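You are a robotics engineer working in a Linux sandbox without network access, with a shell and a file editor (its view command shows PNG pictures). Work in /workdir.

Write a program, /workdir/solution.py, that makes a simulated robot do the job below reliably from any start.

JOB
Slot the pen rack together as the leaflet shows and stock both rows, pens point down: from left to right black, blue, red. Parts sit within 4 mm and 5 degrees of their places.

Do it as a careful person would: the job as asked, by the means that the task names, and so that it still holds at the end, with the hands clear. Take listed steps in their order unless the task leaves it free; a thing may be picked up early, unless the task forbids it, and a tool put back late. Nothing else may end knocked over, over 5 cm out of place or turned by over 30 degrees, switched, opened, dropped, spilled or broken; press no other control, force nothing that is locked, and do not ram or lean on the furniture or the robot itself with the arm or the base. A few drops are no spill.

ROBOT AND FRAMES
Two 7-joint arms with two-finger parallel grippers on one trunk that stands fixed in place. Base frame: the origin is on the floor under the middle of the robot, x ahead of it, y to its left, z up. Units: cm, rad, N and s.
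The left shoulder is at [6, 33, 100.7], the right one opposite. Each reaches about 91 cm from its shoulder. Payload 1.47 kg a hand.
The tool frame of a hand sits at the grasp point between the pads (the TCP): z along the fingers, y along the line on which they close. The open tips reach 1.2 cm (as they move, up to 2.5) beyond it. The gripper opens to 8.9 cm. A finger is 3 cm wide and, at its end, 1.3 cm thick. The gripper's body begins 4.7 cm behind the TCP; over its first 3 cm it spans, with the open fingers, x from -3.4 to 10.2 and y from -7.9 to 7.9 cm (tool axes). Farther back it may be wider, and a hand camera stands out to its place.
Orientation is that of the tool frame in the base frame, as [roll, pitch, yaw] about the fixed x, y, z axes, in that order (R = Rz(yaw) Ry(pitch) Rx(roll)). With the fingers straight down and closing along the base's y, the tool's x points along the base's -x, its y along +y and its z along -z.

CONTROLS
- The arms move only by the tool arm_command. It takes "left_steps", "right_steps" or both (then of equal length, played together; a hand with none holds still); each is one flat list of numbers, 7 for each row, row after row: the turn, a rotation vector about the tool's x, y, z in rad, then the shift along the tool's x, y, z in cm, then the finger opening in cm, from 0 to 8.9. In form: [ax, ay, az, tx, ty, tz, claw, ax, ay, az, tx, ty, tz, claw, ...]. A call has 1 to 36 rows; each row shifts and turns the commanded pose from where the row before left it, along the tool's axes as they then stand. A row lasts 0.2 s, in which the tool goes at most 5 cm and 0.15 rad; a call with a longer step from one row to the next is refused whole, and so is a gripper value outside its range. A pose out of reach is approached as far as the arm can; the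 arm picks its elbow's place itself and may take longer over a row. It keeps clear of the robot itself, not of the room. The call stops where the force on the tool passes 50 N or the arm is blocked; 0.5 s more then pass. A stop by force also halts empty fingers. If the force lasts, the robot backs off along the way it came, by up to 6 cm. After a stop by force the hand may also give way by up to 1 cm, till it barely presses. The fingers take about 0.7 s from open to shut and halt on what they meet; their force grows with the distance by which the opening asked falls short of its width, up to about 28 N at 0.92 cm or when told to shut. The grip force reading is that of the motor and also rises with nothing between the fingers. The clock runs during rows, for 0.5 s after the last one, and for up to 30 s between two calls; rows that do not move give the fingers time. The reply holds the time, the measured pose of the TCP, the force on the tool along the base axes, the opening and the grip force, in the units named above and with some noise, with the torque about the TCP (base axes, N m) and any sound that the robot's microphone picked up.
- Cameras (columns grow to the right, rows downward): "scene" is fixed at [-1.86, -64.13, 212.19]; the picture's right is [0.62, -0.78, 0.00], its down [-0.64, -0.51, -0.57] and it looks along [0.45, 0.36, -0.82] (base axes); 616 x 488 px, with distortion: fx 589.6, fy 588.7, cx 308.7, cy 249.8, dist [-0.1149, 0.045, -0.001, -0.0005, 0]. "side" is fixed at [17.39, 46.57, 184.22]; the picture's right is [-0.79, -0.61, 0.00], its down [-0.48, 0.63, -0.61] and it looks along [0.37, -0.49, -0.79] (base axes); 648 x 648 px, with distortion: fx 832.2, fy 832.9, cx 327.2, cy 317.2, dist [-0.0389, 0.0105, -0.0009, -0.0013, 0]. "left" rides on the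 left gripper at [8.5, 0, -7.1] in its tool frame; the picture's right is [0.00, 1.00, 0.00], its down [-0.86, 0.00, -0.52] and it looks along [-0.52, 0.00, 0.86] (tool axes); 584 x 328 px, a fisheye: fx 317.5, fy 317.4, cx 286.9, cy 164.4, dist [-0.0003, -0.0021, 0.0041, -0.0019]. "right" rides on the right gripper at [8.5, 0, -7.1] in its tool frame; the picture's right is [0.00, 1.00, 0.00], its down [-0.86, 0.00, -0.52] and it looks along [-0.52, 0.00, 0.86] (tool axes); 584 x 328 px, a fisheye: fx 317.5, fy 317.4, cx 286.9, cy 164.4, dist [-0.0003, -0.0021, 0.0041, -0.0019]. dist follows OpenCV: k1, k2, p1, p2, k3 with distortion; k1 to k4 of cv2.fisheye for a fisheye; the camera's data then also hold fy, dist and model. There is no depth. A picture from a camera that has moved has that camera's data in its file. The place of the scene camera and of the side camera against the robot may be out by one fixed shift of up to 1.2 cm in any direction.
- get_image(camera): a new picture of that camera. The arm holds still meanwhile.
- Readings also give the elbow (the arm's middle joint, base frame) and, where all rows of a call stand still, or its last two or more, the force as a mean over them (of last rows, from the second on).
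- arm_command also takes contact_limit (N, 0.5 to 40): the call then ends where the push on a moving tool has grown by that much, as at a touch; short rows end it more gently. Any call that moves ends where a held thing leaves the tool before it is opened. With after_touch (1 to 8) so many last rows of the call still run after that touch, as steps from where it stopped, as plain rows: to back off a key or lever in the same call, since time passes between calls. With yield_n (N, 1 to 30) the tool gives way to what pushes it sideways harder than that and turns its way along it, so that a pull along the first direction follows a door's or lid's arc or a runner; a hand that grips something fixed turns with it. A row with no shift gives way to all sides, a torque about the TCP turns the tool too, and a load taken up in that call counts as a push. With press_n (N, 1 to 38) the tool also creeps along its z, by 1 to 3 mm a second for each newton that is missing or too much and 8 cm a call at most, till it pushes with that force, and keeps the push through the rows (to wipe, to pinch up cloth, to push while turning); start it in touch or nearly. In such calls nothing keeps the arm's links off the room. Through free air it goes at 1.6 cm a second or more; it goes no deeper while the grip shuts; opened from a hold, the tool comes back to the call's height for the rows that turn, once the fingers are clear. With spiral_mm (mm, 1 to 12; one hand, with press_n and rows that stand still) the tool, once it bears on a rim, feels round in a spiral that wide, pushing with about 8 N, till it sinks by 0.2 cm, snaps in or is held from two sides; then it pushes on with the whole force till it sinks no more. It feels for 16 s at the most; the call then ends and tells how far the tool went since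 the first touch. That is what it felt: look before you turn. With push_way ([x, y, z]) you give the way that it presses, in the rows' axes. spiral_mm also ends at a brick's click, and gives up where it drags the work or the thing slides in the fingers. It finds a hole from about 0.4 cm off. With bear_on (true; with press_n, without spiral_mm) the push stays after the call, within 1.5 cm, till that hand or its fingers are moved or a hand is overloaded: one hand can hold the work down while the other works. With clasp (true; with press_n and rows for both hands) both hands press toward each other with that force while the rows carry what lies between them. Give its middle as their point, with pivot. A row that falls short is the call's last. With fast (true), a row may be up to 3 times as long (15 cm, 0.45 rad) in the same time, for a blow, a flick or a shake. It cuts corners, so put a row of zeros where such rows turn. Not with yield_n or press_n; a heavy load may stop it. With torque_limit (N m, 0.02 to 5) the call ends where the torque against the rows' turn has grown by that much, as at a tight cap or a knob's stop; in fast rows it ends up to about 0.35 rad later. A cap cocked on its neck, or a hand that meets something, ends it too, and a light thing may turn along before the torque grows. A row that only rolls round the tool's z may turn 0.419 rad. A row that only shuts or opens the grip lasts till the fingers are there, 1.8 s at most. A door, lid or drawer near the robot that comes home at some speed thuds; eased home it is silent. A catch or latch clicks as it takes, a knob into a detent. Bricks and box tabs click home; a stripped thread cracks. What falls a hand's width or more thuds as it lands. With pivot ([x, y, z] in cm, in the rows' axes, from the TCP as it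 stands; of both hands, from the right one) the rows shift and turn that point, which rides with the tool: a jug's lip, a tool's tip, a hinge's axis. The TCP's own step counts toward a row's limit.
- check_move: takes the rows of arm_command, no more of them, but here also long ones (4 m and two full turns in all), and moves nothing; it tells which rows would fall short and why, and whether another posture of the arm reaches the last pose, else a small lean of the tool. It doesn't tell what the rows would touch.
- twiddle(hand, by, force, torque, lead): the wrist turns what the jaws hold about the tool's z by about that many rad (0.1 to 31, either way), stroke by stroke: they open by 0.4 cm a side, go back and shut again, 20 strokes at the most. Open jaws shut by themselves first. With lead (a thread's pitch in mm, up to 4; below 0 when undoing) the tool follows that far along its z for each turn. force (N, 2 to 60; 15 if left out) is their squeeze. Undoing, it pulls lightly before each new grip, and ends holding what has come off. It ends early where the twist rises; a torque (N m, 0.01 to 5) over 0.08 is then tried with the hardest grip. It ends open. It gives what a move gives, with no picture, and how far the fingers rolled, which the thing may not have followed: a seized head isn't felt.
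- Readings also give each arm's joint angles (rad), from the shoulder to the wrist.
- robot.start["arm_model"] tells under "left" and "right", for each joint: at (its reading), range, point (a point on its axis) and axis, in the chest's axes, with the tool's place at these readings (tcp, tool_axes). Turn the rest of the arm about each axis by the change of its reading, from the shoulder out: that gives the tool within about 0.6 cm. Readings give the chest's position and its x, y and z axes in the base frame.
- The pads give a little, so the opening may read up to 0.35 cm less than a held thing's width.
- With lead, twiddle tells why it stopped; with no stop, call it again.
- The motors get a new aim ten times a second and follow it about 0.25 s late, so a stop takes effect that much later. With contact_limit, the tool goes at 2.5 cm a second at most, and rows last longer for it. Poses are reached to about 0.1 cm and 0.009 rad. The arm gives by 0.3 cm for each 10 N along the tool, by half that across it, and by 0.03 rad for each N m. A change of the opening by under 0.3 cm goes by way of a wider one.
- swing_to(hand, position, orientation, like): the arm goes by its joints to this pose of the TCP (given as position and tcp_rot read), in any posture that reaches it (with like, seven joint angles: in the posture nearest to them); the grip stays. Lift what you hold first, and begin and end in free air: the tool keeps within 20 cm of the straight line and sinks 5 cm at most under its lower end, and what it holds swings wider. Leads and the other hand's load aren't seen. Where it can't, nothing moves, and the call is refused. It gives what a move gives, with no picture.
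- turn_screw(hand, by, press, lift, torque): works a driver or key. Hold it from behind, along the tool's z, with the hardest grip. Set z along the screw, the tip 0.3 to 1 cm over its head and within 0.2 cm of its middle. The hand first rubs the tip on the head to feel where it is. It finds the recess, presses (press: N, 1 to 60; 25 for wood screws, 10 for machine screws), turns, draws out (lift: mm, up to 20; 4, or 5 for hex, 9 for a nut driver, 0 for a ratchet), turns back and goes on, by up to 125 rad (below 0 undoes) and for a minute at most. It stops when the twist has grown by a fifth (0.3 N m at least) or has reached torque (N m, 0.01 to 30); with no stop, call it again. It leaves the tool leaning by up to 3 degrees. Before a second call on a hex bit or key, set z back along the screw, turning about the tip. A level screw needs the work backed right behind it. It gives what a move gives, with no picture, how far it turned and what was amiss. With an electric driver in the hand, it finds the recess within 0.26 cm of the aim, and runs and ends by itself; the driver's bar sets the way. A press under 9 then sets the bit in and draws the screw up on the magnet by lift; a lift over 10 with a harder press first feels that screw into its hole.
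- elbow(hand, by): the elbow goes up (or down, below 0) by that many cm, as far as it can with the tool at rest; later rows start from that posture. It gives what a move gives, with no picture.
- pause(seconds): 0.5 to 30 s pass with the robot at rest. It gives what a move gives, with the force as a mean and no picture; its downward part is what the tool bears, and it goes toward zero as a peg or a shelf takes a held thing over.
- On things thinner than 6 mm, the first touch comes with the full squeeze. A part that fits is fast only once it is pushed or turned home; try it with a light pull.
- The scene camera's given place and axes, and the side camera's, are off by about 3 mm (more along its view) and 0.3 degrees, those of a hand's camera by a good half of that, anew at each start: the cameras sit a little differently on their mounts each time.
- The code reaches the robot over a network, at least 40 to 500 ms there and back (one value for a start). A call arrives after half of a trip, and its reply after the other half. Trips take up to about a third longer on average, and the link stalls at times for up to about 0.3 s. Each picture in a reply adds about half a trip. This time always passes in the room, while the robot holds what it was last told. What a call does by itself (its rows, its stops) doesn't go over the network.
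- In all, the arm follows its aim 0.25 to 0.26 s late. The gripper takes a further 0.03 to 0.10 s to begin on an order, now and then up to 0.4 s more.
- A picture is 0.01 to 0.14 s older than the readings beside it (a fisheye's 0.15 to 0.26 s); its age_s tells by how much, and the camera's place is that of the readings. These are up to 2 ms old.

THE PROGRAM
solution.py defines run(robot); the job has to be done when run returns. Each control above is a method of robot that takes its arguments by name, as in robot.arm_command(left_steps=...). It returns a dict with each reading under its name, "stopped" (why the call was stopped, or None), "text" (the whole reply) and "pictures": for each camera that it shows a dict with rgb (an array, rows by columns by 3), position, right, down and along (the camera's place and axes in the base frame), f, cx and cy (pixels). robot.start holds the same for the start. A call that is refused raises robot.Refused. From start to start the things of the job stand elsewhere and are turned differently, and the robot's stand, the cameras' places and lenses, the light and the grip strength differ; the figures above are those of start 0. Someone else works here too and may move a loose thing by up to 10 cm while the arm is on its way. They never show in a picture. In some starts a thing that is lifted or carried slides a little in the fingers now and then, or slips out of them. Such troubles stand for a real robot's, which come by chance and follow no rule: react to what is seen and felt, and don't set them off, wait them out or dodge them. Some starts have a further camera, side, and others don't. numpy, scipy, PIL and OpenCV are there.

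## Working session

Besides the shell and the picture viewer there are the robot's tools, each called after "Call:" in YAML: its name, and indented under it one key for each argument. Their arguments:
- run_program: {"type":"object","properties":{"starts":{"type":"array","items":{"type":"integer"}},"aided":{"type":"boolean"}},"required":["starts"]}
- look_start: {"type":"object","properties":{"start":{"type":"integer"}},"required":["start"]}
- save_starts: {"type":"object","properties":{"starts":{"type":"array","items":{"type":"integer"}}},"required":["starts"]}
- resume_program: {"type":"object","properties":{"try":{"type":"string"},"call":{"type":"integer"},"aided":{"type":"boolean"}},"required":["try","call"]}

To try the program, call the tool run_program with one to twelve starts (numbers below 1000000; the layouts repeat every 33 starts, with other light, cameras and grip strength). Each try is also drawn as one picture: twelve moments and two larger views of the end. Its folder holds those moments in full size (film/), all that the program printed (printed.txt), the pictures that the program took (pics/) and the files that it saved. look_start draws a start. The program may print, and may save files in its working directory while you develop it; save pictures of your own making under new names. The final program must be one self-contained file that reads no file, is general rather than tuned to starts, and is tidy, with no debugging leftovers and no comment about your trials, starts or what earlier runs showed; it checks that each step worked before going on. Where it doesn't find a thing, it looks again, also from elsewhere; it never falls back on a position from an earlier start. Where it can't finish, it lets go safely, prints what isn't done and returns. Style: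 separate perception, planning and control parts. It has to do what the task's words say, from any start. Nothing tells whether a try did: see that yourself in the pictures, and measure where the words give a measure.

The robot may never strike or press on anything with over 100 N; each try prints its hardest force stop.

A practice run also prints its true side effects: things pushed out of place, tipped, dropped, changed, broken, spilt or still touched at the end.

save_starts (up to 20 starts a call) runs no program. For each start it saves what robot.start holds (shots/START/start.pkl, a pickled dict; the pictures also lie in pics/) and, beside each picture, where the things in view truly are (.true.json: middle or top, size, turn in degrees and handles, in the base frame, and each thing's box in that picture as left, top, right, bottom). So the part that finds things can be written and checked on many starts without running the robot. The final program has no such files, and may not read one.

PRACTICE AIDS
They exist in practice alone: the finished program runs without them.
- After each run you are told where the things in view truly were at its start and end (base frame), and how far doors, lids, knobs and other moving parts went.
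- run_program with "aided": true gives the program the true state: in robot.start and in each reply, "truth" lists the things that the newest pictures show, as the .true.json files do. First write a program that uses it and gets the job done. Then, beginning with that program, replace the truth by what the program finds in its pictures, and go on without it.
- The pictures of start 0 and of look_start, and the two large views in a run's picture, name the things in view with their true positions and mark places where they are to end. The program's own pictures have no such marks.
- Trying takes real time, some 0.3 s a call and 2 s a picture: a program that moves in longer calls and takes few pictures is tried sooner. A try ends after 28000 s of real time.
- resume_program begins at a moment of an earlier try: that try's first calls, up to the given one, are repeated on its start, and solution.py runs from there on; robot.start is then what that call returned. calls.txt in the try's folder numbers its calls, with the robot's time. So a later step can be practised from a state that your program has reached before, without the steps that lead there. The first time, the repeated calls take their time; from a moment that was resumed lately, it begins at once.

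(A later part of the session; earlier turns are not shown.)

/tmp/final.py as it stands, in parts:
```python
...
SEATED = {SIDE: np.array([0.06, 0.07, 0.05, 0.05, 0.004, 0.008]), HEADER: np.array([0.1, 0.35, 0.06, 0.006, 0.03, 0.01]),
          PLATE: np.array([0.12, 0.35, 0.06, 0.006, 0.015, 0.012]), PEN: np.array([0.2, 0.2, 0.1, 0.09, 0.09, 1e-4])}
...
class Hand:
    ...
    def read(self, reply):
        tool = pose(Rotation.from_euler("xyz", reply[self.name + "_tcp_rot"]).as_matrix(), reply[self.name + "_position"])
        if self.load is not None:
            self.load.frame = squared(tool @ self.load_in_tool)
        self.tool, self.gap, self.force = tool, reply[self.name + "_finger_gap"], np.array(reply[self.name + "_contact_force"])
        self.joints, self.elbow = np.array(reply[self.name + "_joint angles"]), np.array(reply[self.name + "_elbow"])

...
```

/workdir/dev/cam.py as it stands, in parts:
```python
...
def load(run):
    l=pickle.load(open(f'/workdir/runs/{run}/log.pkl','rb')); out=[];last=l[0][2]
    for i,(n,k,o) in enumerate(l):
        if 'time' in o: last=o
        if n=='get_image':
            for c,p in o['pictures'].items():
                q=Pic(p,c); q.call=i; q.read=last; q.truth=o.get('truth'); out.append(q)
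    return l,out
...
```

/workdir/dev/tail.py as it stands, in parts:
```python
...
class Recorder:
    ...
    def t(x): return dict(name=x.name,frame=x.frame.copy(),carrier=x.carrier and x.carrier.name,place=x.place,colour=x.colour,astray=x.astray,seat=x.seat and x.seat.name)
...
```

View /workdir/runs/029_start79/film.png

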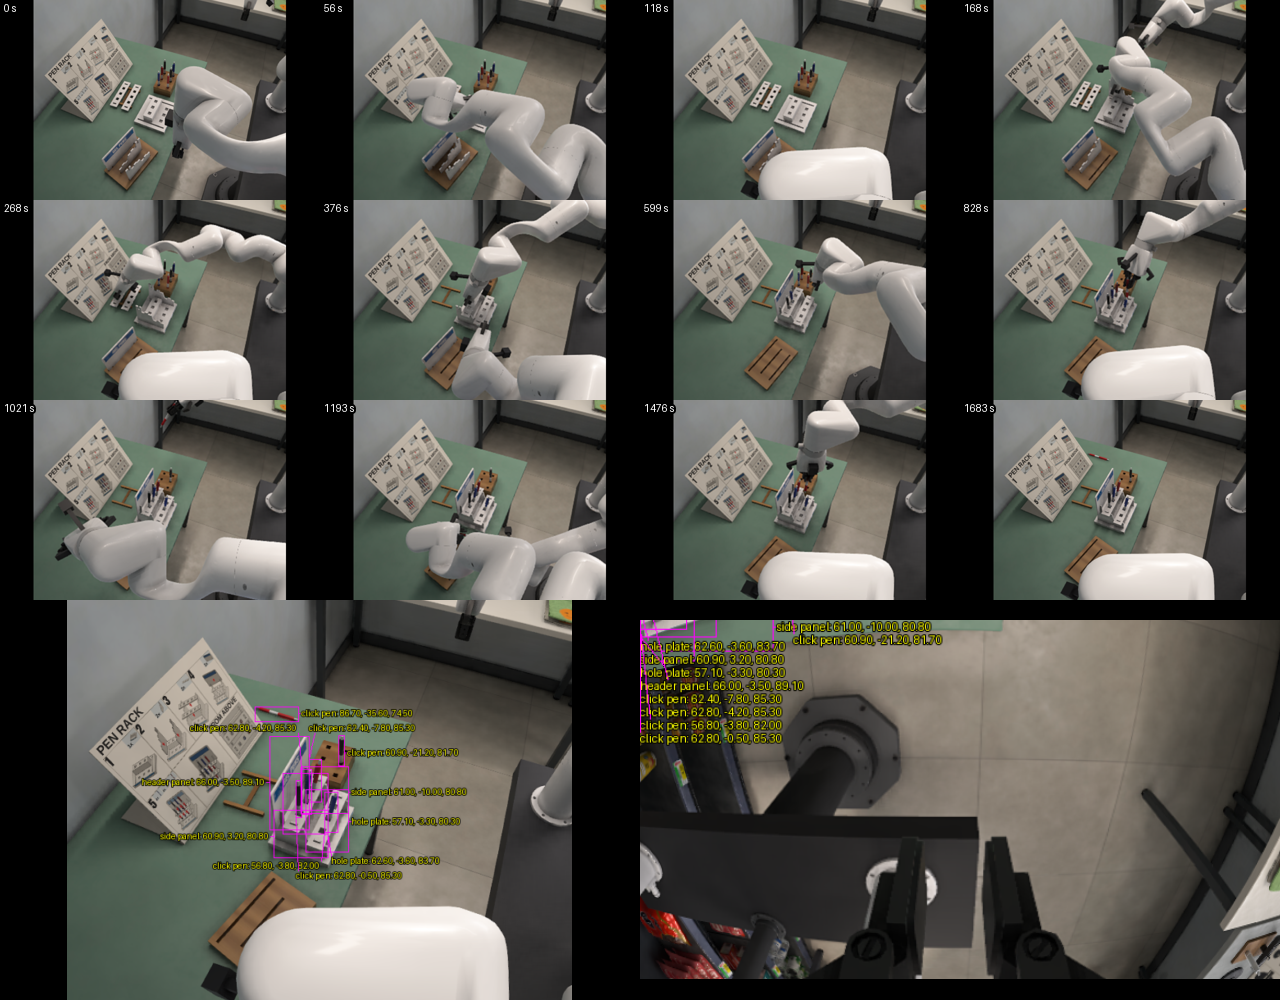

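```bash
cd /workdir; sed -n 519,930p runs/029_start79/notes.txt | grep -v " trim \|measure base\|measure side\|measure hole" | cut -c1-220 | head -190
```

```text
[370 644s] SEATED red pen of the back row
[372 644s] measure pen [62.84 -6.73 78.47  2.54 -3.28  0.01] d [ 0.2  -0.13  0.04  2.21 -3.15  0.05] 77 122 0.61
[372 644s] HOME red pen of the back row True [ 0.21 -0.07  0.08] [ 2.51 -3.27  0.  ]
[374 651s] l travel 2 [  40.97   42.02  110.92 -179.91   -0.11    0.11] q [ 0.93 -0.67 -0.8   1.99 -0.46  1.65  0.22]
[375 653s] swung [-0.21 -0.38 -0.03  2.   -0.01  1.52 -0.24]
[375 653s] pick pen right 0.77 [  0.23   0.    10.68 180.    10.     0.  ] 1.1 True None
[377 659s] r travel 1 [ 66.94 -16.89  94.34 159.91   2.69 118.77] q [ 0.2   0.33  0.06  1.81  0.04  0.65 -1.86]
[378 659s] measure pen block [ 63.21 -21.2   74.     0.01   0.     1.76] d [ 0.08 -0.05  0.    0.   -0.   -0.07] 275 328 0.83
[378 659s] measure pen [ 65.44 -16.92  74.57  -0.08   0.09   1.76] d [-0.04 -0.02 -0.02 -0.    0.01  0.  ] 73 78 0.88
[381 667s] r travel 3 [ 65.67 -17.03  91.31 179.56   9.91 -58.38] q [ 0.47  0.64 -0.38  1.33  0.39  1.3   1.04]
[382 667s] measure pen block [ 63.2  -21.18  74.01   0.02  -0.02   1.81] d [-0.    0.02  0.01  0.01 -0.02  0.05] 525 627 0.83
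[382 667s] measure pen [ 65.45 -16.89  74.62  -0.06  -0.08   1.81] d [ 0.02  0.    0.04  0.01 -0.15 -0.  ] 146 160 0.88
[384 672s] r arm_c {'contact_limit': 3.0} [ 65.54 -17.05  85.3 ] F [ 0.  -0.3  0.9] gap 2.13 
[384 672s] at [-0.03  0.    0.    0.07 -0.01  0.14] False
[385 673s] gripped 1.02 [ 0.1  0.6 -0.6] [-0.02  0.01 -0.    0.07 -0.01  0.14]
[388 685s] r travel 2 [ 56.93  -3.1   95.03 179.97  10.03 179.91] q [ 0.52  0.31  0.04  1.74 -0.13  0.95 -2.51]
[391 689s] l travel 1 [ 59.21   8.98  92.46 108.     5.79   1.32] q [-0.08  0.5   0.14  1.88  1.32  1.27 -0.65]
[392 689s] measure pen [ 57.25  -3.02  84.38  -0.3    0.28 179.91] d [-0.11 -0.09  0.04 -0.27  0.26  0.  ] 51 62 0.76
[395 692s] measure pen [ 57.16  -2.83  81.68  -0.47   0.24 179.92] d [-0.04 -0.09  0.04 -0.17 -0.05  0.  ] 54 61 0.82
[395 692s] depths [-2.65]
[399 701s] r arm_c {'contact_limit': 2.0} [56.52 -3.22 89.71] F [0.2 0.  1.2] gap 1.02 stopped in row 21 (right hand): the force on the tool changed by as much as was asked; the commanded pose now lies on the row's line,
[399 701s] peck 0 0 [-0.15 -0.13  0.08] [0.2 0.  1.2]
[401 701s] measure pen [ 56.86  -3.15  79.05   0.28   0.08 179.9 ] d [-0.05 -0.02 -0.05  0.01  0.19  0.  ] 43 46 0.84
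[401 701s] depths [-0.05]
[403 705s] r arm_c {'contact_limit': 2.0} [56.59 -3.24 89.72] F [ 0.4 -0.8  1.1] gap 1.02 stopped in row 8 (right hand): the force on the tool changed by as much as was asked; the commanded pose now lies on the row's lin
[403 705s] peck 0 1 [-0.02 -0.06  0.06] [ 0.4 -0.8  1.1]
[405 705s] measure pen [ 56.98  -3.09  79.11   0.07   0.27 179.9 ] d [-0.05 -0.08  0.05 -0.21  0.19  0.  ] 43 46 0.84
[405 705s] depths [-0.1]
[407 709s] r arm_c {'contact_limit': 2.0} [56.81 -3.32 89.72] F [0.4 0.9 1.1] gap 1.02 stopped in row 4 (right hand): the force on the tool changed by as much as was asked; the commanded pose now lies on the row's line, 
[407 709s] peck 0 2 [0.21 0.03 0.1 ] [0.4 0.9 1.1]
[409 709s] measure pen [  57.16   -3.03   79.12   -0.5    -0.01 -179.66] d [ 0.01 -0.04  0.01 -0.07 -0.1   0.  ] 41 48 0.77
[409 709s] depths [-0.11]
[411 713s] r arm_c {'contact_limit': 2.0} [56.45 -3.3  89.71] F [0.4 1.1 1. ] gap 1.02 stopped in row 6 (right hand): the force on the tool changed by as much as was asked; the commanded pose now lies on the row's line, 
[411 713s] peck 0 3 [-0.16  0.01  0.09] [0.4 1.1 1. ]
[413 713s] measure pen [  56.82   -3.16   79.13    0.27    0.01 -179.91] d [-0.01  0.05  0.02  0.27 -0.04 -0.  ] 43 46 0.84
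[413 713s] depths [-0.12]
[415 718s] r arm_c {'contact_limit': 2.0} [56.52 -3.15 89.72] F [0.4 0.1 0.8] gap 1.02 stopped in row 6 (right hand): the force on the tool changed by as much as was asked; the commanded pose now lies on the row's line, 
[415 718s] peck 0 4 [-0.08  0.2   0.13] [0.4 0.1 0.8]
[417 718s] measure pen [  56.87   -3.02   79.11    0.39   -0.18 -179.91] d [ 0.    0.01 -0.03  0.12 -0.08  0.  ] 42 46 0.82
[417 718s] depths [-0.1]
[419 722s] r arm_c {'contact_limit': 2.0} [56.58 -3.44 89.7 ] F [0.  0.4 0.3] gap 1.02 stopped in row 6 (right hand): the force on the tool changed by as much as was asked; the commanded pose now lies on the row's line, 
[419 722s] peck 0 5 [ 0.02 -0.12  0.08] [0.  0.4 0.3]
[423 734s] l travel 4 [ 36.15   0.28  95.07 143.58  25.78 118.03] q [ 0.33 -0.34  0.66  2.57 -0.85  0.54 -2.39]
[424 734s] measure pen [  56.6    -3.49   79.      0.9    -2.18 -179.82] d [ 0.39  0.28 -0.07  1.14 -2.23 -0.  ] 27 53 0.47
[424 734s] depths [-0.03]
[426 739s] r arm_c {'contact_limit': 2.0} [56.73 -3.15 89.7 ] F [-0.4 -0.2  1. ] gap 1.02 stopped in row 6 (right hand): the force on the tool changed by as much as was asked; the commanded pose now lies on the row's lin
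[426 739s] peck 0 6 [0.15 0.21 0.05] [-0.4 -0.2  1. ]
[428 739s] measure pen [  57.09   -3.05   78.97    0.28   -0.42 -179.88] d [ 0.04  0.03 -0.05  0.23 -0.36  0.  ] 29 53 0.5
[428 739s] depths [-0.01]
[430 746s] r arm_c {'contact_limit': 2.0} [56.5  -3.58 89.72] F [0.4 0.7 1. ] gap 1.02 stopped in row 6 (right hand): the force on the tool changed by as much as was asked; the commanded pose now lies on the row's line, 
[430 746s] peck 0 7 [-0.23 -0.21  0.04] [0.4 0.7 1. ]
[432 746s] measure pen [  56.98   -3.43   79.      0.17    0.01 -179.84] d [-0.02 -0.01  0.    0.11 -0.09  0.  ] 27 52 0.47
[432 746s] depths [-0.07]
[434 751s] r arm_c {'contact_limit': 2.0} [56.98 -3.63 89.72] F [-1.3  0.7  0.3] gap 1.02 stopped in row 5 (right hand): the force on the tool changed by as much as was asked; the commanded pose now lies on the row's lin
[434 751s] peck 0 8 [ 0.19 -0.24  0.07] [-1.3  0.7  0.3]
[436 751s] measure pen [  57.29   -3.56   78.96    0.71   -1.15 -179.83] d [ 0.15  0.08 -0.04  0.54 -1.04  0.  ] 29 50 0.53
[436 751s] depths [-0.01]
[438 756s] r arm_c {'contact_limit': 2.0} [56.51 -3.25 89.69] F [ 0.3 -0.2 -0.1] gap 1.02 stopped in row 5 (right hand): the force on the tool changed by as much as was asked; the commanded pose now lies on the row's lin
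[438 756s] peck 0 9 [-0.14  0.29 -0.01] [ 0.3 -0.2 -0.1]
[440 756s] measure pen [  57.03   -3.06   78.94   -0.12    0.02 -179.93] d [ 0.06  0.04 -0.01  0.01 -0.27 -0.  ] 32 53 0.55
[440 756s] depths [0.02]
[442 760s] r arm_c {'contact_limit': 2.0} [57.06 -3.4  89.71] F [-0.8 -0.9  0.9] gap 1.02 stopped in row 6 (right hand): the force on the tool changed by as much as was asked; the commanded pose now lies on the row's lin
[442 760s] peck 0 10 [ 0.32 -0.01 -0.  ] [-0.8 -0.9  0.9]
[444 760s] measure pen [  57.48   -3.24   78.94   -0.01   -0.59 -179.93] d [ 0.04  0.03 -0.02  0.11 -0.27 -0.  ] 32 53 0.55
[444 760s] depths [0.01]
[446 765s] r arm_c {'contact_limit': 2.0} [56.39 -3.35 89.7 ] F [0.9 0.8 0. ] gap 1.02 stopped in row 5 (right hand): the force on the tool changed by as much as was asked; the commanded pose now lies on the row's line, 
[446 765s] peck 0 11 [-0.28 -0.03 -0.01] [0.9 0.8 0. ]
[448 765s] measure pen [  56.92   -3.27   78.93    0.36   -0.04 -179.89] d [ 0.03  0.02  0.    0.08 -0.25 -0.  ] 26 53 0.45
[452 779s] l travel 4 [ 58.98  10.31  89.2  128.    -1.89 -19.77] q [-0.16  0.61  0.33  1.64  0.75  1.24 -0.6 ]
[453 779s] measure pen [  56.73   -3.11   79.1    -0.17   -1.33 -179.89] d [ 0.21 -0.12  0.19 -0.45 -1.48 -0.  ] 49 60 0.75
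[453 779s] depths [-0.03]
[455 784s] r arm_c {'contact_limit': 2.0} [56.42 -3.07 89.07] F [0.3 0.5 0.6] gap 1.02 
[455 784s] peck 0 12 [-0.07  0.34 -0.57] [0.3 0.5 0.6]
[455 784s] depths [0.57]
[456 787s] r arm_c {'contact_limit': 2.5} [56.56 -3.29 86.07] F [0.  0.2 0.4] gap 1.02 
[457 789s] r arm_c {'contact_limit': 2.5} [56.52 -3.19 85.65] F [-1.2  0.5  1.2] gap 1.02 stopped in row 7 (right hand): the force on the tool changed by as much as was asked; the commanded pose now lies on the row's lin
[457 789s] home 2.5 [ 0.   -0.05  0.07 -0.12 -0.18 -0.05] [-1.2  0.5  1.2]
[460 793s] SEATED blue pen of the front row
[462 793s] JUMP 0.35 -0.005 153 204 103 208
[462 793s] measure pen [57.08 -2.97 75.1   1.87 -0.65  0.08] d [ 0.04  0.03  0.09  1.59 -0.66  0.  ] 85 122 0.67
[462 793s] HOME blue pen of the front row True [0.04 0.03 0.09] [ 1.86 -0.66  0.  ]
[464 799s] l travel 1 [  40.75   41.97  110.95 -179.91   -0.23    0.  ] q [-0.37 -0.4   0.09  2.02  0.04  1.51 -0.29]
[464 799s] pick pen right 0.9 [ -0.75   0.    10.46 180.   -35.     0.  ] 1.1 True None
[467 808s] r travel 3 [  64.05  -21.21   93.55 -178.19   -6.02  -70.59] q [ 0.47  0.42 -0.29  1.61  0.02  1.08  1.44]
[468 808s] measure pen block [ 63.19 -21.09  73.99   0.    -0.01   1.95] d [-0.01  0.09 -0.02 -0.01  0.02  0.15] 183 197 0.91
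[468 808s] measure pen [ 65.61 -21.03  74.59  -0.    -0.14   1.95] d [-0.03 -0.06  0.05 -0.01 -0.13 -0.  ] 68 75 0.85
[471 816s] r travel 2 [ 65.92 -21.75  91.05 179.68 -35.01 121.7 ] q [-0.16  0.84  0.27  1.06  0.33  1.57 -2.13]
[472 816s] measure pen block [ 63.2  -21.16  74.     0.02  -0.01   1.93] d [ 0.01 -0.06  0.01  0.01 -0.   -0.03] 333 383 0.86
[472 816s] measure pen [ 65.62 -21.08  74.68  -0.02  -0.16   1.93] d [-0.    0.01  0.08 -0.02 -0.01  0.  ] 97 115 0.81
[474 820s] r arm_c {'contact_limit': 3.0} [ 66.03 -21.75  85.14] F [0.5 0.7 0.3] gap 2.14 
[474 820s] at [-0.05  0.02 -0.03  0.    0.1  -0.16] False
[475 822s] gripped 1.3 [-0.5 -0.5 -0.7] [-0.12 -0.02 -0.07 -0.01 -0.13 -0.07]
[478 828s] r travel 2 [  56.79   -7.63   94.75 -179.79  -34.89   75.29] q [ 0.01  0.17  0.33  2.05  0.72  0.71 -1.49]
[481 835s] l travel 2 [  57.84    4.83   91.72 -121.3    15.58  168.11] q [-0.11  0.44  0.35  1.9   1.13  1.02  2.24]
[482 835s] measure pen [57.09 -6.67 84.33  0.03  0.43 75.4 ] d [ 0.11 -0.09  0.03 -0.14  0.45 -0.  ] 41 89 0.44
[485 843s] l travel 3 [ 59.19  10.49  90.86 130.41   4.7    4.76] q [-0.3   0.42  0.5   1.92  0.89  0.91 -0.32]
[486 843s] measure pen [57.2  -6.58 84.27 -0.23 -0.68 75.4 ] d [ 0.22 -0.18 -0.03 -0.4  -0.65 -0.  ] 54 98 0.52
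[489 846s] measure pen [57.03 -6.37 81.75  0.22 -0.2  74.86] d [ 0.11  0.07  0.08  0.41 -0.21  0.  ] 65 96 0.64
[489 846s] depths [-2.79]
[493 855s] r arm_c {'contact_limit': 2.0} [56.6  -7.6  89.57] F [0.5 0.  0.4] gap 1.3 stopped in row 19 (right hand): the force on the tool changed by as much as was asked; the commanded pose now lies on the row's line, 
[493 855s] peck 0 0 [0.01 0.05 0.18] [0.5 0.  0.4]
[495 855s] measure pen [57.17 -6.23 79.15 -0.28 -2.   74.95] d [ 0.38 -0.13  0.01 -0.55 -1.8  -0.  ] 54 89 0.57
[495 855s] depths [-0.18]
[497 859s] r arm_c {'contact_limit': 2.0} [56.57 -7.6  89.56] F [-0.2  0.7 -0.5] gap 1.3 stopped in row 5 (right hand): the force on the tool changed by as much as was asked; the commanded pose now lies on the row's line
[497 859s] peck 0 1 [0.07 0.07 0.13] [-0.2  0.7 -0.5]
[499 859s] JUMP -0.41 -0.053 88 112 58 114
[499 859s] measure pen [57.01 -6.4  79.13  0.23 -0.94 75.01] d [ 0.15  0.04  0.03  0.31 -0.83 -0.  ] 38 65 0.54
[499 859s] depths [-0.15]
[501 866s] r arm_c {'contact_limit': 2.0} [56.66 -7.89 89.6 ] F [0.9 1.  0.1] gap 1.3 stopped in row 6 (right hand): the force on the tool changed by as much as was asked; the commanded pose now lies on the row's line, a
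[501 866s] peck 0 2 [0.17 0.13 0.18] [0.9 1.  0.1]
[503 866s] JUMP -0.25 -0.074 105 144 64 116
[503 866s] measure pen [57.23 -6.46 79.18 -0.3  -2.13 75.07] d [ 0.36 -0.03  0.02 -0.34 -1.77  0.  ] 44 79 0.52
[503 866s] depths [-0.23]
[505 871s] r arm_c {'contact_limit': 2.0} [56.32 -8.2  89.65] F [0.  0.5 1.1] gap 1.3 stopped in row 6 (right hand): the force on the tool changed by as much as was asked; the commanded pose now lies on the row's line, a
[505 871s] peck 0 3 [-0.06 -0.09  0.24] [0.  0.5 1.1]
[507 871s] measure pen [56.9  -6.73 79.21 -0.11 -2.18 74.96] d [ 0.4   0.04  0.02  0.38 -2.   -0.  ] 35 64 0.51
[507 871s] depths [-0.23]
[509 876s] r arm_c {'contact_limit': 2.0} [56.5  -7.88 89.66] F [0.7 0.5 0.7] gap 1.3 stopped in row 6 (right hand): the force on the tool changed by as much as was asked; the commanded pose now lies on the row's line, a
[509 876s] peck 0 4 [-0.01  0.24  0.19] [0.7 0.5 0.7]
[511 876s] measure pen [57.04 -6.37 79.25  0.39 -2.46 74.97] d [ 0.45  0.01  0.09  0.24 -2.57 -0.  ] 38 66 0.54
[511 876s] depths [-0.28]
[513 880s] r arm_c {'contact_limit': 2.0} [56.48 -8.2  89.7 ] F [-0.4  3.   0.7] gap 1.3 stopped in row 5 (right hand): the force on the tool changed by as much as was asked; the commanded pose now lies on the row's line
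[513 880s] peck 0 5 [ 0.08 -0.1   0.26] [-0.4  3.   0.7]
[516 890s] l travel 2 [ 45.17   2.29  91.05 143.98  32.37 131.32] q [-0.28 -0.02  1.11  2.4  -1.32  0.62 -1.89]
[517 890s] measure pen [56.82 -7.4  79.24  0.18  1.37 75.2 ] d [-0.19  0.01  0.    0.04  1.2  -0.  ] 20 33 0.53
[517 890s] depths [-0.25]
[519 895s] r arm_c {'contact_limit': 2.0} [56.69 -7.97 89.68] F [-0.8 -0.3  1.1] gap 1.3 stopped in row 5 (right hand): the force on the tool changed by as much as was asked; the commanded pose now lies on the row's line
[519 895s] peck 0 6 [0.21 0.13 0.24] [-0.8 -0.3  1.1]
[521 895s] measure pen [57.1  -6.65 79.13 -0.1  -3.99 75.19] d [ 0.22  0.15 -0.1  -0.01 -4.04  0.  ] 25 31 0.69
[521 895s] depths [-0.14]
[523 900s] r arm_c {'contact_limit': 2.0} [56.6  -7.81 89.74] F [-1.2  2.4  0. ] gap 1.3 stopped in row 6 (right hand): the force on the tool changed by as much as was asked; the commanded pose now lies on the row's line
[523 900s] peck 0 7 [-0.15 -0.2   0.13] [-1.2  2.4  0. ]
[525 900s] measure pen [56.74 -7.17 79.14  0.04 -0.16 74.85] d [ 0.01  0.09  0.02  0.14 -0.18  0.  ] 26 35 0.65
[525 900s] depths [-0.16]
[527 904s] r arm_c {'contact_limit': 2.0} [56.97 -7.82 89.76] F [0.5 1.2 1.3] gap 1.3 stopped in row 5 (right hand): the force on the tool changed by as much as was asked; the commanded pose now lies on the row's line, a
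[527 904s] peck 0 8 [ 0.15 -0.16  0.17] [0.5 1.2 1.3]
[529 904s] measure pen [57.1  -7.15 79.16  0.04 -0.3  74.85] d [ 0.04  0.02  0.   -0.01 -0.26  0.  ] 23 36 0.56
[529 904s] depths [-0.16]
[531 908s] r arm_c {'contact_limit': 2.0} [56.78 -7.53 89.61] F [-0.5 -0.1  0. ] gap 1.3 stopped in row 7 (right hand): the force on the tool changed by as much as was asked; the commanded pose now lies on the row's line
[531 908s] peck 0 9 [-0.15  0.13  0.01] [-0.5 -0.1  0. ]
[533 908s] measure pen [56.92 -6.93 79.01 -0.19 -0.17 74.92] d [ 0.   -0.01 -0.   -0.12 -0.21  0.  ] 23 33 0.61
[533 908s] depths [-0.02]
[535 912s] r arm_c {'contact_limit': 2.0} [57.21 -7.6  89.83] F [-1.4 -0.4  0.1] gap 1.3 stopped in row 3 (right hand): the force on the tool changed by as much as was asked; the commanded pose now lies on the row's line
[535 912s] peck 0 10 [0.08 0.03 0.24] [-1.4 -0.4  0.1]
[537 912s] measure pen [57.22 -7.   79.21  0.56 -0.03 75.03] d [ 0.01 -0.03 -0.01 -0.12 -0.08 -0.  ] 29 36 0.71
[537 912s] depths [-0.21]
[539 916s] r arm_c {'contact_limit': 2.0} [56.77 -7.62 89.56] F [-0.3 -0.1 -0.7] gap 1.3 stopped in row 9 (right hand): the force on the tool changed by as much as was asked; the commanded pose now lies on the row's line
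[539 916s] peck 0 11 [-0.2  -0.01 -0.06] [-0.3 -0.1 -0.7]
[541 916s] measure pen [56.91 -7.07 78.98 -0.3  -0.36 75.04] d [-0.03  0.03  0.04  0.01 -0.22  0.  ] 22 29 0.65
[541 916s] depths [0.02]
[543 920s] r arm_c {'contact_limit': 2.0} [57.08 -7.23 89.76] F [ 0.2  0.5 -0.3] gap 1.3 stopped in row 3 (right hand): the force on the tool changed by as much as was asked; the commanded pose now lies on the row's line
[543 920s] peck 0 12 [0.02 0.32 0.18] [ 0.2  0.5 -0.3]
[547 934s] l travel 4 [  49.19    4.84   89.79 -137.11   19.08  176.41] q [-1.37 -0.33  1.72  2.34  1.56  0.89  2.2 ]
[548 934s] measure pen [57.17 -6.66 79.07  0.07 -0.21 74.96] d [ 0.06 -0.02 -0.11 -0.02 -0.13 -0.  ] 33 38 0.77
[548 934s] depths [-0.07]
[550 938s] r arm_c {'contact_limit': 2.0} [57.06 -7.8  89.74] F [0.6 1.  0.8] gap 1.3 stopped in row 5 (right hand): the force on the tool changed by as much as was asked; the commanded pose now lies on the row's line, a
[550 938s] peck 0 13 [ 0.05 -0.24  0.05] [0.6 1.  0.8]
[552 938s] measure pen [57.25 -7.22 79.06 -0.41 -0.62 75.01] d [ 0.06 -0.06  0.01 -0.31 -0.53  0.  ] 35 45 0.7
[552 938s] depths [-0.07]
[552 938s] TROUBLE the red pen of the front row does not go in
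[553 942s] r arm_c {'contact_limit': 8.0} [57.11 -7.88 92.32] F [ 0.   0.2 -0.5] gap 1.3 
[555 948s] l travel 2 [ 63.16  18.21 110.65 179.79 -24.81   0.  ] q [-1.59 -0.24  1.75  1.72  0.19  0.95  0.14]
[559 951s] l travel 1 [  65.33   33.91  109.12 -179.68  -48.19  -25.21] q [-0.9  -0.08  0.79  2.05  0.92  0.57 -1.18]
[561 951s] measure panel holder [ 60.87  23.03  74.01   0.02  -0.03 -14.44] d [ 0.01  0.08  0.03  0.04 -0.03  0.11] 209 246 0.83
[561 951s] measure pen block [ 63.2  -21.09  74.     0.01   0.     2.5 ] d [ 0.01  0.07  0.   -0.01  0.01  0.57] 163 235 0.68
```

```bash
cd /workdir; cat > /tmp/t4.py <<'EOF'
import pickle,sys,numpy as np
L=pickle.load(open(f'/workdir/runs/{sys.argv[1]}/log.pkl','rb')); a,b=map(int,sys.argv[2:4])
for i in range(a,b):
    n,k,o=L[i]
    if o.get('pictures') and 'truth' in o:
        print(i,k.get('camera'),' | '.join(f"{t['name'][:6]} {t['centre']} {t.get('tilt')}" for t in o['truth'] if t['name'] in('hole plate','pen rack base') or t['name']=='click pen' and t['centre'][2]>float(sys.argv[4]) and t['centre'][0]<float(sys.argv[5])))
print(L[a+1][2].keys()); print([t for t in L[b][2]['truth']][:3] if 'truth' in L[b][2] else '')
EOF
python3 /tmp/t4.py 029_start79 390 500 82 59; sed -n 519,600p runs/029_start79/notes.txt | grep "measure hole\|measure base" | cut -c1-150
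```

```text
392 left hole p [62.6, -3.0, 83.6] 0 | hole p [56.9, -3.0, 80.2] 0 | click  [57.3, -3.1, 91.4] 0 | pen ra [60.9, -3.0, 76.7] 0
394 right hole p [62.6, -3.0, 83.6] 0 | hole p [56.9, -3.0, 80.2] 0 | click  [57.2, -3.0, 88.7] 0 | pen ra [60.9, -3.0, 76.7] 0
395 left hole p [62.6, -3.0, 83.6] 0 | hole p [56.9, -3.0, 80.2] 0 | click  [57.2, -3.0, 88.7] 0 | pen ra [60.9, -3.0, 76.7] 0
400 right hole p [62.6, -3.1, 83.6] 0 | hole p [56.9, -3.1, 80.2] 0 | click  [56.9, -3.2, 86.1] 1 | pen ra [60.9, -3.0, 76.7] 0
401 left hole p [62.6, -3.1, 83.6] 0 | hole p [56.9, -3.1, 80.2] 0 | click  [56.9, -3.2, 86.1] 1 | pen ra [60.9, -3.0, 76.7] 0
404 right hole p [62.6, -3.1, 83.6] 0 | hole p [56.9, -3.1, 80.2] 0 | click  [57.0, -3.3, 86.1] 1 | pen ra [60.9, -3.0, 76.7] 0
405 left hole p [62.6, -3.1, 83.6] 0 | hole p [56.9, -3.1, 80.2] 0 | click  [57.0, -3.3, 86.1] 1 | pen ra [60.9, -3.0, 76.7] 0
408 right hole p [62.6, -3.1, 83.6] 0 | hole p [56.9, -3.1, 80.2] 0 | click  [57.2, -3.3, 86.1] 0 | pen ra [60.9, -3.0, 76.7] 0
409 left hole p [62.6, -3.1, 83.6] 0 | hole p [56.9, -3.1, 80.2] 0 | click  [57.2, -3.3, 86.1] 0 | pen ra [60.9, -3.0, 76.7] 0
412 right hole p [62.6, -3.2, 83.7] 0 | hole p [56.9, -3.2, 80.3] 0 | click  [56.8, -3.4, 86.1] 1 | pen ra [60.9, -3.0, 76.7] 0
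413 left hole p [62.6, -3.2, 83.7] 0 | hole p [56.9, -3.2, 80.3] 0 | click  [56.8, -3.4, 86.1] 1 | pen ra [60.9, -3.0, 76.7] 0
416 right hole p [62.6, -3.0, 83.6] 0 | hole p [56.9, -3.1, 80.2] 0 | click  [56.9, -3.2, 86.1] 1 | pen ra [60.9, -3.0, 76.7] 0
417 left hole p [62.6, -3.0, 83.6] 0 | hole p [56.9, -3.1, 80.2] 0 | click  [56.9, -3.2, 86.1] 1 | pen ra [60.9, -3.0, 76.7] 0
420 right hole p [62.6, -3.3, 83.7] 0 | hole p [56.9, -3.2, 80.3] 0 | click  [57.0, -3.4, 86.1] 0 | pen ra [60.9, -3.0, 76.7] 0
424 left hole p [62.6, -3.4, 83.7] 0 | hole p [56.9, -3.3, 80.3] 0 | click  [57.0, -3.5, 86.1] 0 | pen ra [60.9, -3.0, 76.7] 0
427 right hole p [62.6, -3.4, 83.7] 0 | hole p [57.1, -3.2, 80.3] 0 | click  [57.2, -3.1, 86.1] 2 | pen ra [60.9, -3.0, 76.7] 0
428 left hole p [62.6, -3.4, 83.7] 0 | hole p [57.1, -3.2, 80.3] 0 | click  [57.2, -3.1, 86.1] 2 | pen ra [60.9, -3.0, 76.7] 0
431 right hole p [62.7, -3.3, 83.7] 0 | hole p [57.1, -3.2, 80.3] 0 | click  [57.1, -3.5, 86.1] 3 | pen ra [60.9, -3.0, 76.7] 0
432 left hole p [62.7, -3.3, 83.7] 0 | hole p [57.1, -3.2, 80.3] 0 | click  [57.1, -3.5, 86.1] 3 | pen ra [60.9, -3.0, 76.7] 0
435 right hole p [62.7, -3.4, 83.7] 0 | hole p [57.1, -3.3, 80.3] 0 | click  [57.5, -3.6, 86.1] 1 | pen ra [60.9, -3.0, 76.7] 0
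436 left hole p [62.7, -3.4, 83.7] 0 | hole p [57.1, -3.3, 80.3] 0 | click  [57.5, -3.6, 86.1] 1 | pen ra [60.9, -3.0, 76.7] 0
439 right hole p [62.7, -3.4, 83.7] 0 | hole p [57.1, -3.2, 80.3] 0 | click  [57.1, -3.1, 86.1] 2 | pen ra [60.9, -3.0, 76.7] 0
440 left hole p [62.7, -3.3, 83.7] 0 | hole p [57.1, -3.2, 80.3] 0 | click  [57.1, -3.1, 86.1] 2 | pen ra [60.9, -3.0, 76.7] 0
443 right hole p [62.7, -3.3, 83.7] 0 | hole p [57.1, -3.2, 80.3] 0 | click  [57.5, -3.3, 86.1] 2 | pen ra [60.9, -3.0, 76.7] 0
444 left hole p [62.7, -3.3, 83.7] 0 | hole p [57.1, -3.2, 80.3] 0 | click  [57.5, -3.3, 86.1] 2 | pen ra [60.9, -3.0, 76.7] 0
447 right hole p [62.7, -3.4, 83.7] 0 | hole p [57.0, -3.2, 80.3] 0 | click  [56.9, -3.3, 86.1] 2 | pen ra [60.9, -3.0, 76.7] 0
448 left hole p [62.7, -3.4, 83.7] 0 | hole p [57.0, -3.2, 80.3] 0 | click  [56.9, -3.3, 86.1] 2 | pen ra [60.9, -3.0, 76.7] 0
449 right hole p [62.7, -3.4, 83.7] 0 | hole p [57.0, -3.2, 80.3] 0 | click  [56.9, -3.3, 86.1] 2 | pen ra [60.9, -3.0, 76.7] 0
453 left hole p [62.6, -3.4, 83.7] 0 | hole p [56.9, -3.2, 80.3] 0 | click  [56.9, -3.2, 86.1] 2 | pen ra [60.9, -3.0, 76.7] 0
461 left hole p [62.6, -3.0, 83.6] 0 | hole p [57.0, -2.9, 80.2] 0 | click  [57.1, -3.2, 82.1] 3 | pen ra [60.9, -3.0, 76.7] 0
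462 right hole p [62.6, -3.0, 83.6] 0 | hole p [57.0, -2.9, 80.2] 0 | click  [57.1, -3.2, 82.1] 3 | pen ra [60.9, -3.0, 76.7] 0
468 right hole p [62.6, -3.0, 83.6] 0 | hole p [57.0, -2.9, 80.2] 0 | click  [57.1, -3.2, 82.1] 3 | pen ra [60.9, -3.0, 76.7] 0
472 right hole p [62.6, -3.0, 83.6] 0 | hole p [57.0, -2.9, 80.2] 0 | click  [57.1, -3.2, 82.1] 3 | pen ra [60.9, -3.0, 76.7] 0
479 right hole p [62.6, -3.0, 83.6] 0 | hole p [57.0, -2.9, 80.2] 0 | click  [56.8, -3.2, 82.1] 4 | click  [57.0, -6.7, 91.3] 1 | pen ra [60.9, -3.0, 76.7] 0
482 left hole p [62.6, -3.0, 83.6] 0 | hole p [57.0, -2.9, 80.2] 0 | click  [56.8, -3.2, 82.1] 4 | click  [57.0, -6.7, 91.3] 1 | pen ra [60.9, -3.0, 76.7] 0
483 right hole p [62.6, -3.0, 83.6] 0 | hole p [57.0, -2.9, 80.2] 0 | click  [56.8, -3.2, 82.1] 4 | click  [57.0, -6.7, 91.3] 1 | pen ra [60.9, -3.0, 76.7] 0
486 left hole p [62.6, -3.0, 83.6] 0 | hole p [57.0, -2.9, 80.2] 0 | click  [56.8, -3.2, 82.1] 4 | click  [57.0, -6.6, 91.3] 1 | pen ra [60.9, -3.0, 76.7] 0
488 right hole p [62.6, -3.0, 83.6] 0 | hole p [57.0, -2.9, 80.2] 0 | click  [56.8, -3.2, 82.1] 4 | click  [56.9, -6.5, 88.7] 1 | pen ra [60.9, -3.0, 76.7] 0
489 left hole p [62.6, -3.0, 83.6] 0 | hole p [57.0, -2.9, 80.2] 0 | click  [56.8, -3.2, 82.1] 4 | click  [56.9, -6.5, 88.7] 1 | pen ra [60.9, -3.0, 76.7] 0
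494 right hole p [62.6, -3.1, 83.6] 0 | hole p [57.0, -3.0, 80.2] 0 | click  [56.8, -3.2, 82.1] 5 | click  [56.8, -6.7, 86.1] 1 | pen ra [60.9, -3.0, 76.7] 0
495 left hole p [62.6, -3.1, 83.6] 0 | hole p [57.0, -3.0, 80.2] 0 | click  [56.8, -3.2, 82.1] 5 | click  [56.8, -6.7, 86.1] 1 | pen ra [60.9, -3.0, 76.7] 0
498 right hole p [62.6, -3.4, 83.7] 0 | hole p [56.9, -3.3, 80.3] 0 | click  [56.8, -3.6, 82.1] 7 | click  [56.8, -6.8, 86.1] 2 | pen ra [60.9, -3.0, 76.7] 0
499 left hole p [62.6, -3.4, 83.7] 0 | hole p [56.9, -3.3, 80.3] 0 | click  [56.8, -3.6, 82.1] 7 | click  [56.8, -6.8, 86.1] 2 | pen ra [60.9, -3.0, 76.7] 0
dict_keys(['stopped', 'text', 'time', 'left_position', 'left_tcp_rot', 'left_contact_force', 'left_mean force', 'left_moment', 'left_finger_gap', 'left_finger_force', 'left_joint angles', 'left_elbow', 'right_position', 'right_tcp_rot', 'right_contact_force', 'right_mean force', 'right_moment', 'right_finger_gap', 'right_finger_force', 'right_joint angles', 'right_elbow', "left joints allow a turn about the tool's z of", 'chest position', 'chest axes', 'truth', 'pictures'])
[{'name': 'side panel', 'centre': [61.0, -10.0, 80.8], 'size': [0.5, 12.9, 12.4], 'yaw': -90.0, 'tilt': 4, 'foot_top_z': [74.6, 87.0]}, {'name': 'hole plate', 'centre': [62.6, -3.6, 83.7], 'size': [16.6, 3.8, 0.5], 'yaw': -90.0, 'tilt': 0, 'foot_top_z': [83.4, 83.9]}, {'name': 'side panel', 'centre': [60.9, 3.2, 80.8], 'size': [0.5, 12.9, 12.4], 'yaw': -90.0, 'tilt': 4, 'foot_top_z': [74.6, 87.0]}]
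[372 644s] measure base [60.98 -3.06 74.    0.03 -0.01  0.08] d [ 0.   -0.01 -0.    0.   -0.   -0.01] 553 764 0.72
[372 644s] measure hole plate [56.86 -3.01 80.21  0.13 -0.31 -0.07] d [-0.01 -0.    0.    0.1  -0.22 -0.16] 93 111 0.8
[372 644s] measure hole plate [62.57 -3.07 83.67  0.06 -0.09 -0.13] d [ 0.    0.   -0.02 -0.02 -0.36 -0.02] 63 78 0.76
[392 689s] measure base [61.04 -3.04 74.    0.01  0.    0.08] d [ 0.06  0.02  0.01 -0.02  0.02 -0.01] 667 949 0.7
[392 689s] measure hole plate [56.95 -3.06 80.3  -0.02  0.04  0.03] d [ 0.03 -0.08  0.08 -0.13  0.34  0.11] 227 259 0.86
[392 689s] measure hole plate [62.67 -3.09 83.7   0.15  0.07  0.15] d [ 0.04 -0.05  0.02  0.11  0.15  0.29] 171 186 0.9
[395 692s] measure base [61.03 -3.01 74.02  0.01  0.01  0.08] d [-0.01  0.02  0.01  0.01  0.01  0.  ] 678 893 0.76
[395 692s] measure hole plate [56.96 -3.03 80.33 -0.03 -0.16  0.05] d [ 0.03  0.01  0.01 -0.02 -0.21  0.01] 211 239 0.86
[395 692s] measure hole plate [62.66 -3.06 83.71  0.11 -0.35  0.22] d [ 0.    0.   -0.   -0.05 -0.43  0.07] 165 179 0.9
[401 701s] measure base [61.01 -3.01 74.01  0.01 -0.    0.08] d [-0.01  0.   -0.01  0.   -0.01 -0.  ] 640 851 0.75
[401 701s] measure hole plate [56.95 -3.1  80.3   0.01  0.66  0.01] d [ 0.   -0.07 -0.02  0.04  0.83 -0.04] 259 286 0.89
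[401 701s] measure hole plate [62.66 -3.09 83.68  0.17  0.14  0.38] d [ 0.01 -0.03 -0.02  0.06  0.5   0.16] 127 141 0.87
[405 705s] measure base [61.02 -3.   74.01  0.02  0.01  0.08] d [ 0.    0.01  0.01  0.01  0.01 -0.  ] 670 857 0.78
[405 705s] measure hole plate [56.96 -3.11 80.3   0.02  0.65 -0.01] d [ 0.   -0.02  0.    0.01 -0.02 -0.02] 257 287 0.88
[405 705s] measure hole plate [62.66 -3.12 83.69  0.19  0.01  0.39] d [-0.   -0.04  0.01  0.02 -0.14  0.02] 131 143 0.89
[409 709s] measure base [61.03 -3.01 74.02  0.01  0.01  0.12] d [ 0.01 -0.01  0.   -0.01  0.01  0.04] 649 865 0.75
[409 709s] measure hole plate [56.97 -3.11 80.32 -0.    0.83  0.  ] d [-0.    0.01  0.01 -0.02  0.18 -0.02] 240 288 0.82
[409 709s] measure hole plate [62.67 -3.12 83.7   0.16  0.29  0.38] d [-0.01  0.    0.01 -0.03  0.28 -0.05] 132 145 0.88
[413 713s] measure base [61.01 -3.01 74.01  0.    0.01  0.1 ] d [-0.02 -0.01 -0.01 -0.01  0.   -0.02] 617 856 0.72
[413 713s] measure hole plate [56.96 -3.21 80.31  0.03  0.59  0.05] d [ 0.   -0.09 -0.    0.04 -0.25  0.07] 257 286 0.88
[413 713s] measure hole plate [62.66 -3.27 83.7   0.19 -0.    0.32] d [ 0.   -0.15  0.    0.04 -0.29 -0.04] 135 145 0.9
```

```bash
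cd /workdir; cat > dev/pecks.py <<'EOF'
import sys,glob,re
for d in sorted(sum((glob.glob('/workdir/runs/'+g) for g in sys.argv[1:]),[])):
    try: L=open(d+'/notes.txt').read().split('\n')
    except: continue
    out=[]; n=0; g=''
    for l in L:
        if '] peck ' in l: n+=1
        if '] gripped ' in l: g=l.split()[3]
        if '] SEATED' in l: w=l.split('SEATED ')[1]; out.append(f"{n}{'c' if 'pen' in w and float(g)>1.15 else ''}"+(' |' if 'header' in w else '')); n=0
        if 'TROUBLE' in l: out.append(f'{n}T'); n=0
    print(d.split('/')[-1],' '.join(out))
EOF
python3 dev/pecks.py '025*' '026*' '027*' '029*'
```

```text
025_start21 2 2 2 2 3 | 1c 1 1c 1 1c 1
025_start22 2 2 2 0T 2 7 | 1 1 1 1c 1 1
025_start25 7 2 2 2 2 | 1 1 1 1c 1 1
025_start27 2 3 2 2 2 | 1 1 1 1 1T 1 1
025_start30 0T 0T 0T 0T 2 0T 0T 0T 0T 0T 0T 0T
025_start32 2 2 2 2 2 | 1 1 1 1c 1 1
025_start36 2 2 2 2 3 | 1c 1 1 1c 1 1
025_start41 5 2 9 2 2 | 1 1 1 0T 0T 1 1 0T 0T 0T 0T 0T 0T 0T
025_start42 2 0T 2 2 2 4 | 1c 1c 1 1 1 1c
025_start45 3 2 4 2 2 | 1 1 1T 1 1c 1T 1 1
025_start47 0T 4 0T 2 2 2 2 | 1c 1T 1 1 1 1 1
025_start48 0T 2 3 2 2 4 | 1 1 1 1c 1 1
026_start50 3 2 2 2 4 | 1 1 1 1c 1 1
026_start51 5 4 2 3 2 | 1 1 1 1c 1 1
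026_start52 3 2 2 2 2 | 1 1 1 1c 1T 1c 1 0T 12T 1
026_start53 3 4 2 2 3 | 1c 1 1
026_start55 0T 2 2 2 0T
026_start56 2 3 3 2 5 | 1 1T 1 1 1 1 1c
026_start57 2 2 2 2 6 | 1c 1
026_start58 2 2 2 2
026_start59 2 2 3 2 3 | 1
026_start60 2 2 2 3 2 | 1 1T 1c 1 1 1 1
026_start61 3 2 2 2 4 |
026_start62 2 2 2 3 2 | 1c 1 1 1 1 1c
027_start63 4 3 2 2 2 | 1 1 1 1c 1 1c 0T 0T 0T 0T
027_start64 2 2 2 3 2 | 1 1 1 1c 1 1
027_start65 2 2 2 2 1 | 1 1 1 1 1 0T 1c 0T 0T 0T 0T 0T 0T 0T
027_start66 3 2 3 2 8 | 1c 1 1 1c 1 1c
027_start67 2 2 2 2 2 | 5 1 1 1c 1c 1c
027_start68 2 2 19T 7 2 4 | 5 1 1 1c 1 1
027_start69 2 2 2 2 2 | 1c 1c 3c 1c 1 1 0T 0T 0T 1c 1 0T 0T
027_start70 3 3 2 2 3 | 1 1 1 1c 1c 1c 0T 1 0T 0T 0T 0T
027_start71 2 2 2 2 2 | 1 1 1c 2c 1c 2
027_start72 0T 0T 3 2 0T 2 2 0T 0T 0T 0T 0T 0T 0T
029_start73 2 2 2 3 2 | 1 1 1 1 1 1
029_start74 2 2 14 3 2 | 4 3 1 1c 1 1
029_start75 2 3 2 2 2 | 11T 2 2 1 1 1 1c
029_start76 3 2 2 2 2 | 1 1 1c 10c 2c 1
029_start77 2 2 2 2 7 | 13c 1 1c 3 1 1
029_start78 2 3 4 2 5 | 1 14T 1 0T 2c 1c 0T 2c 1c
029_start79 2 2 2 2 2 | 1 1 1 13 14T 1T 14T 1T 1T 13T 1T
029_start80 6 3 2 2 3 | 1 1 6c 1c 2 1
029_start81 3 2 3 2 2 | 1 1 1c 6c 1 1
029_start82 2 3 2 2 8 | 1 1 1 2 1c 2
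```

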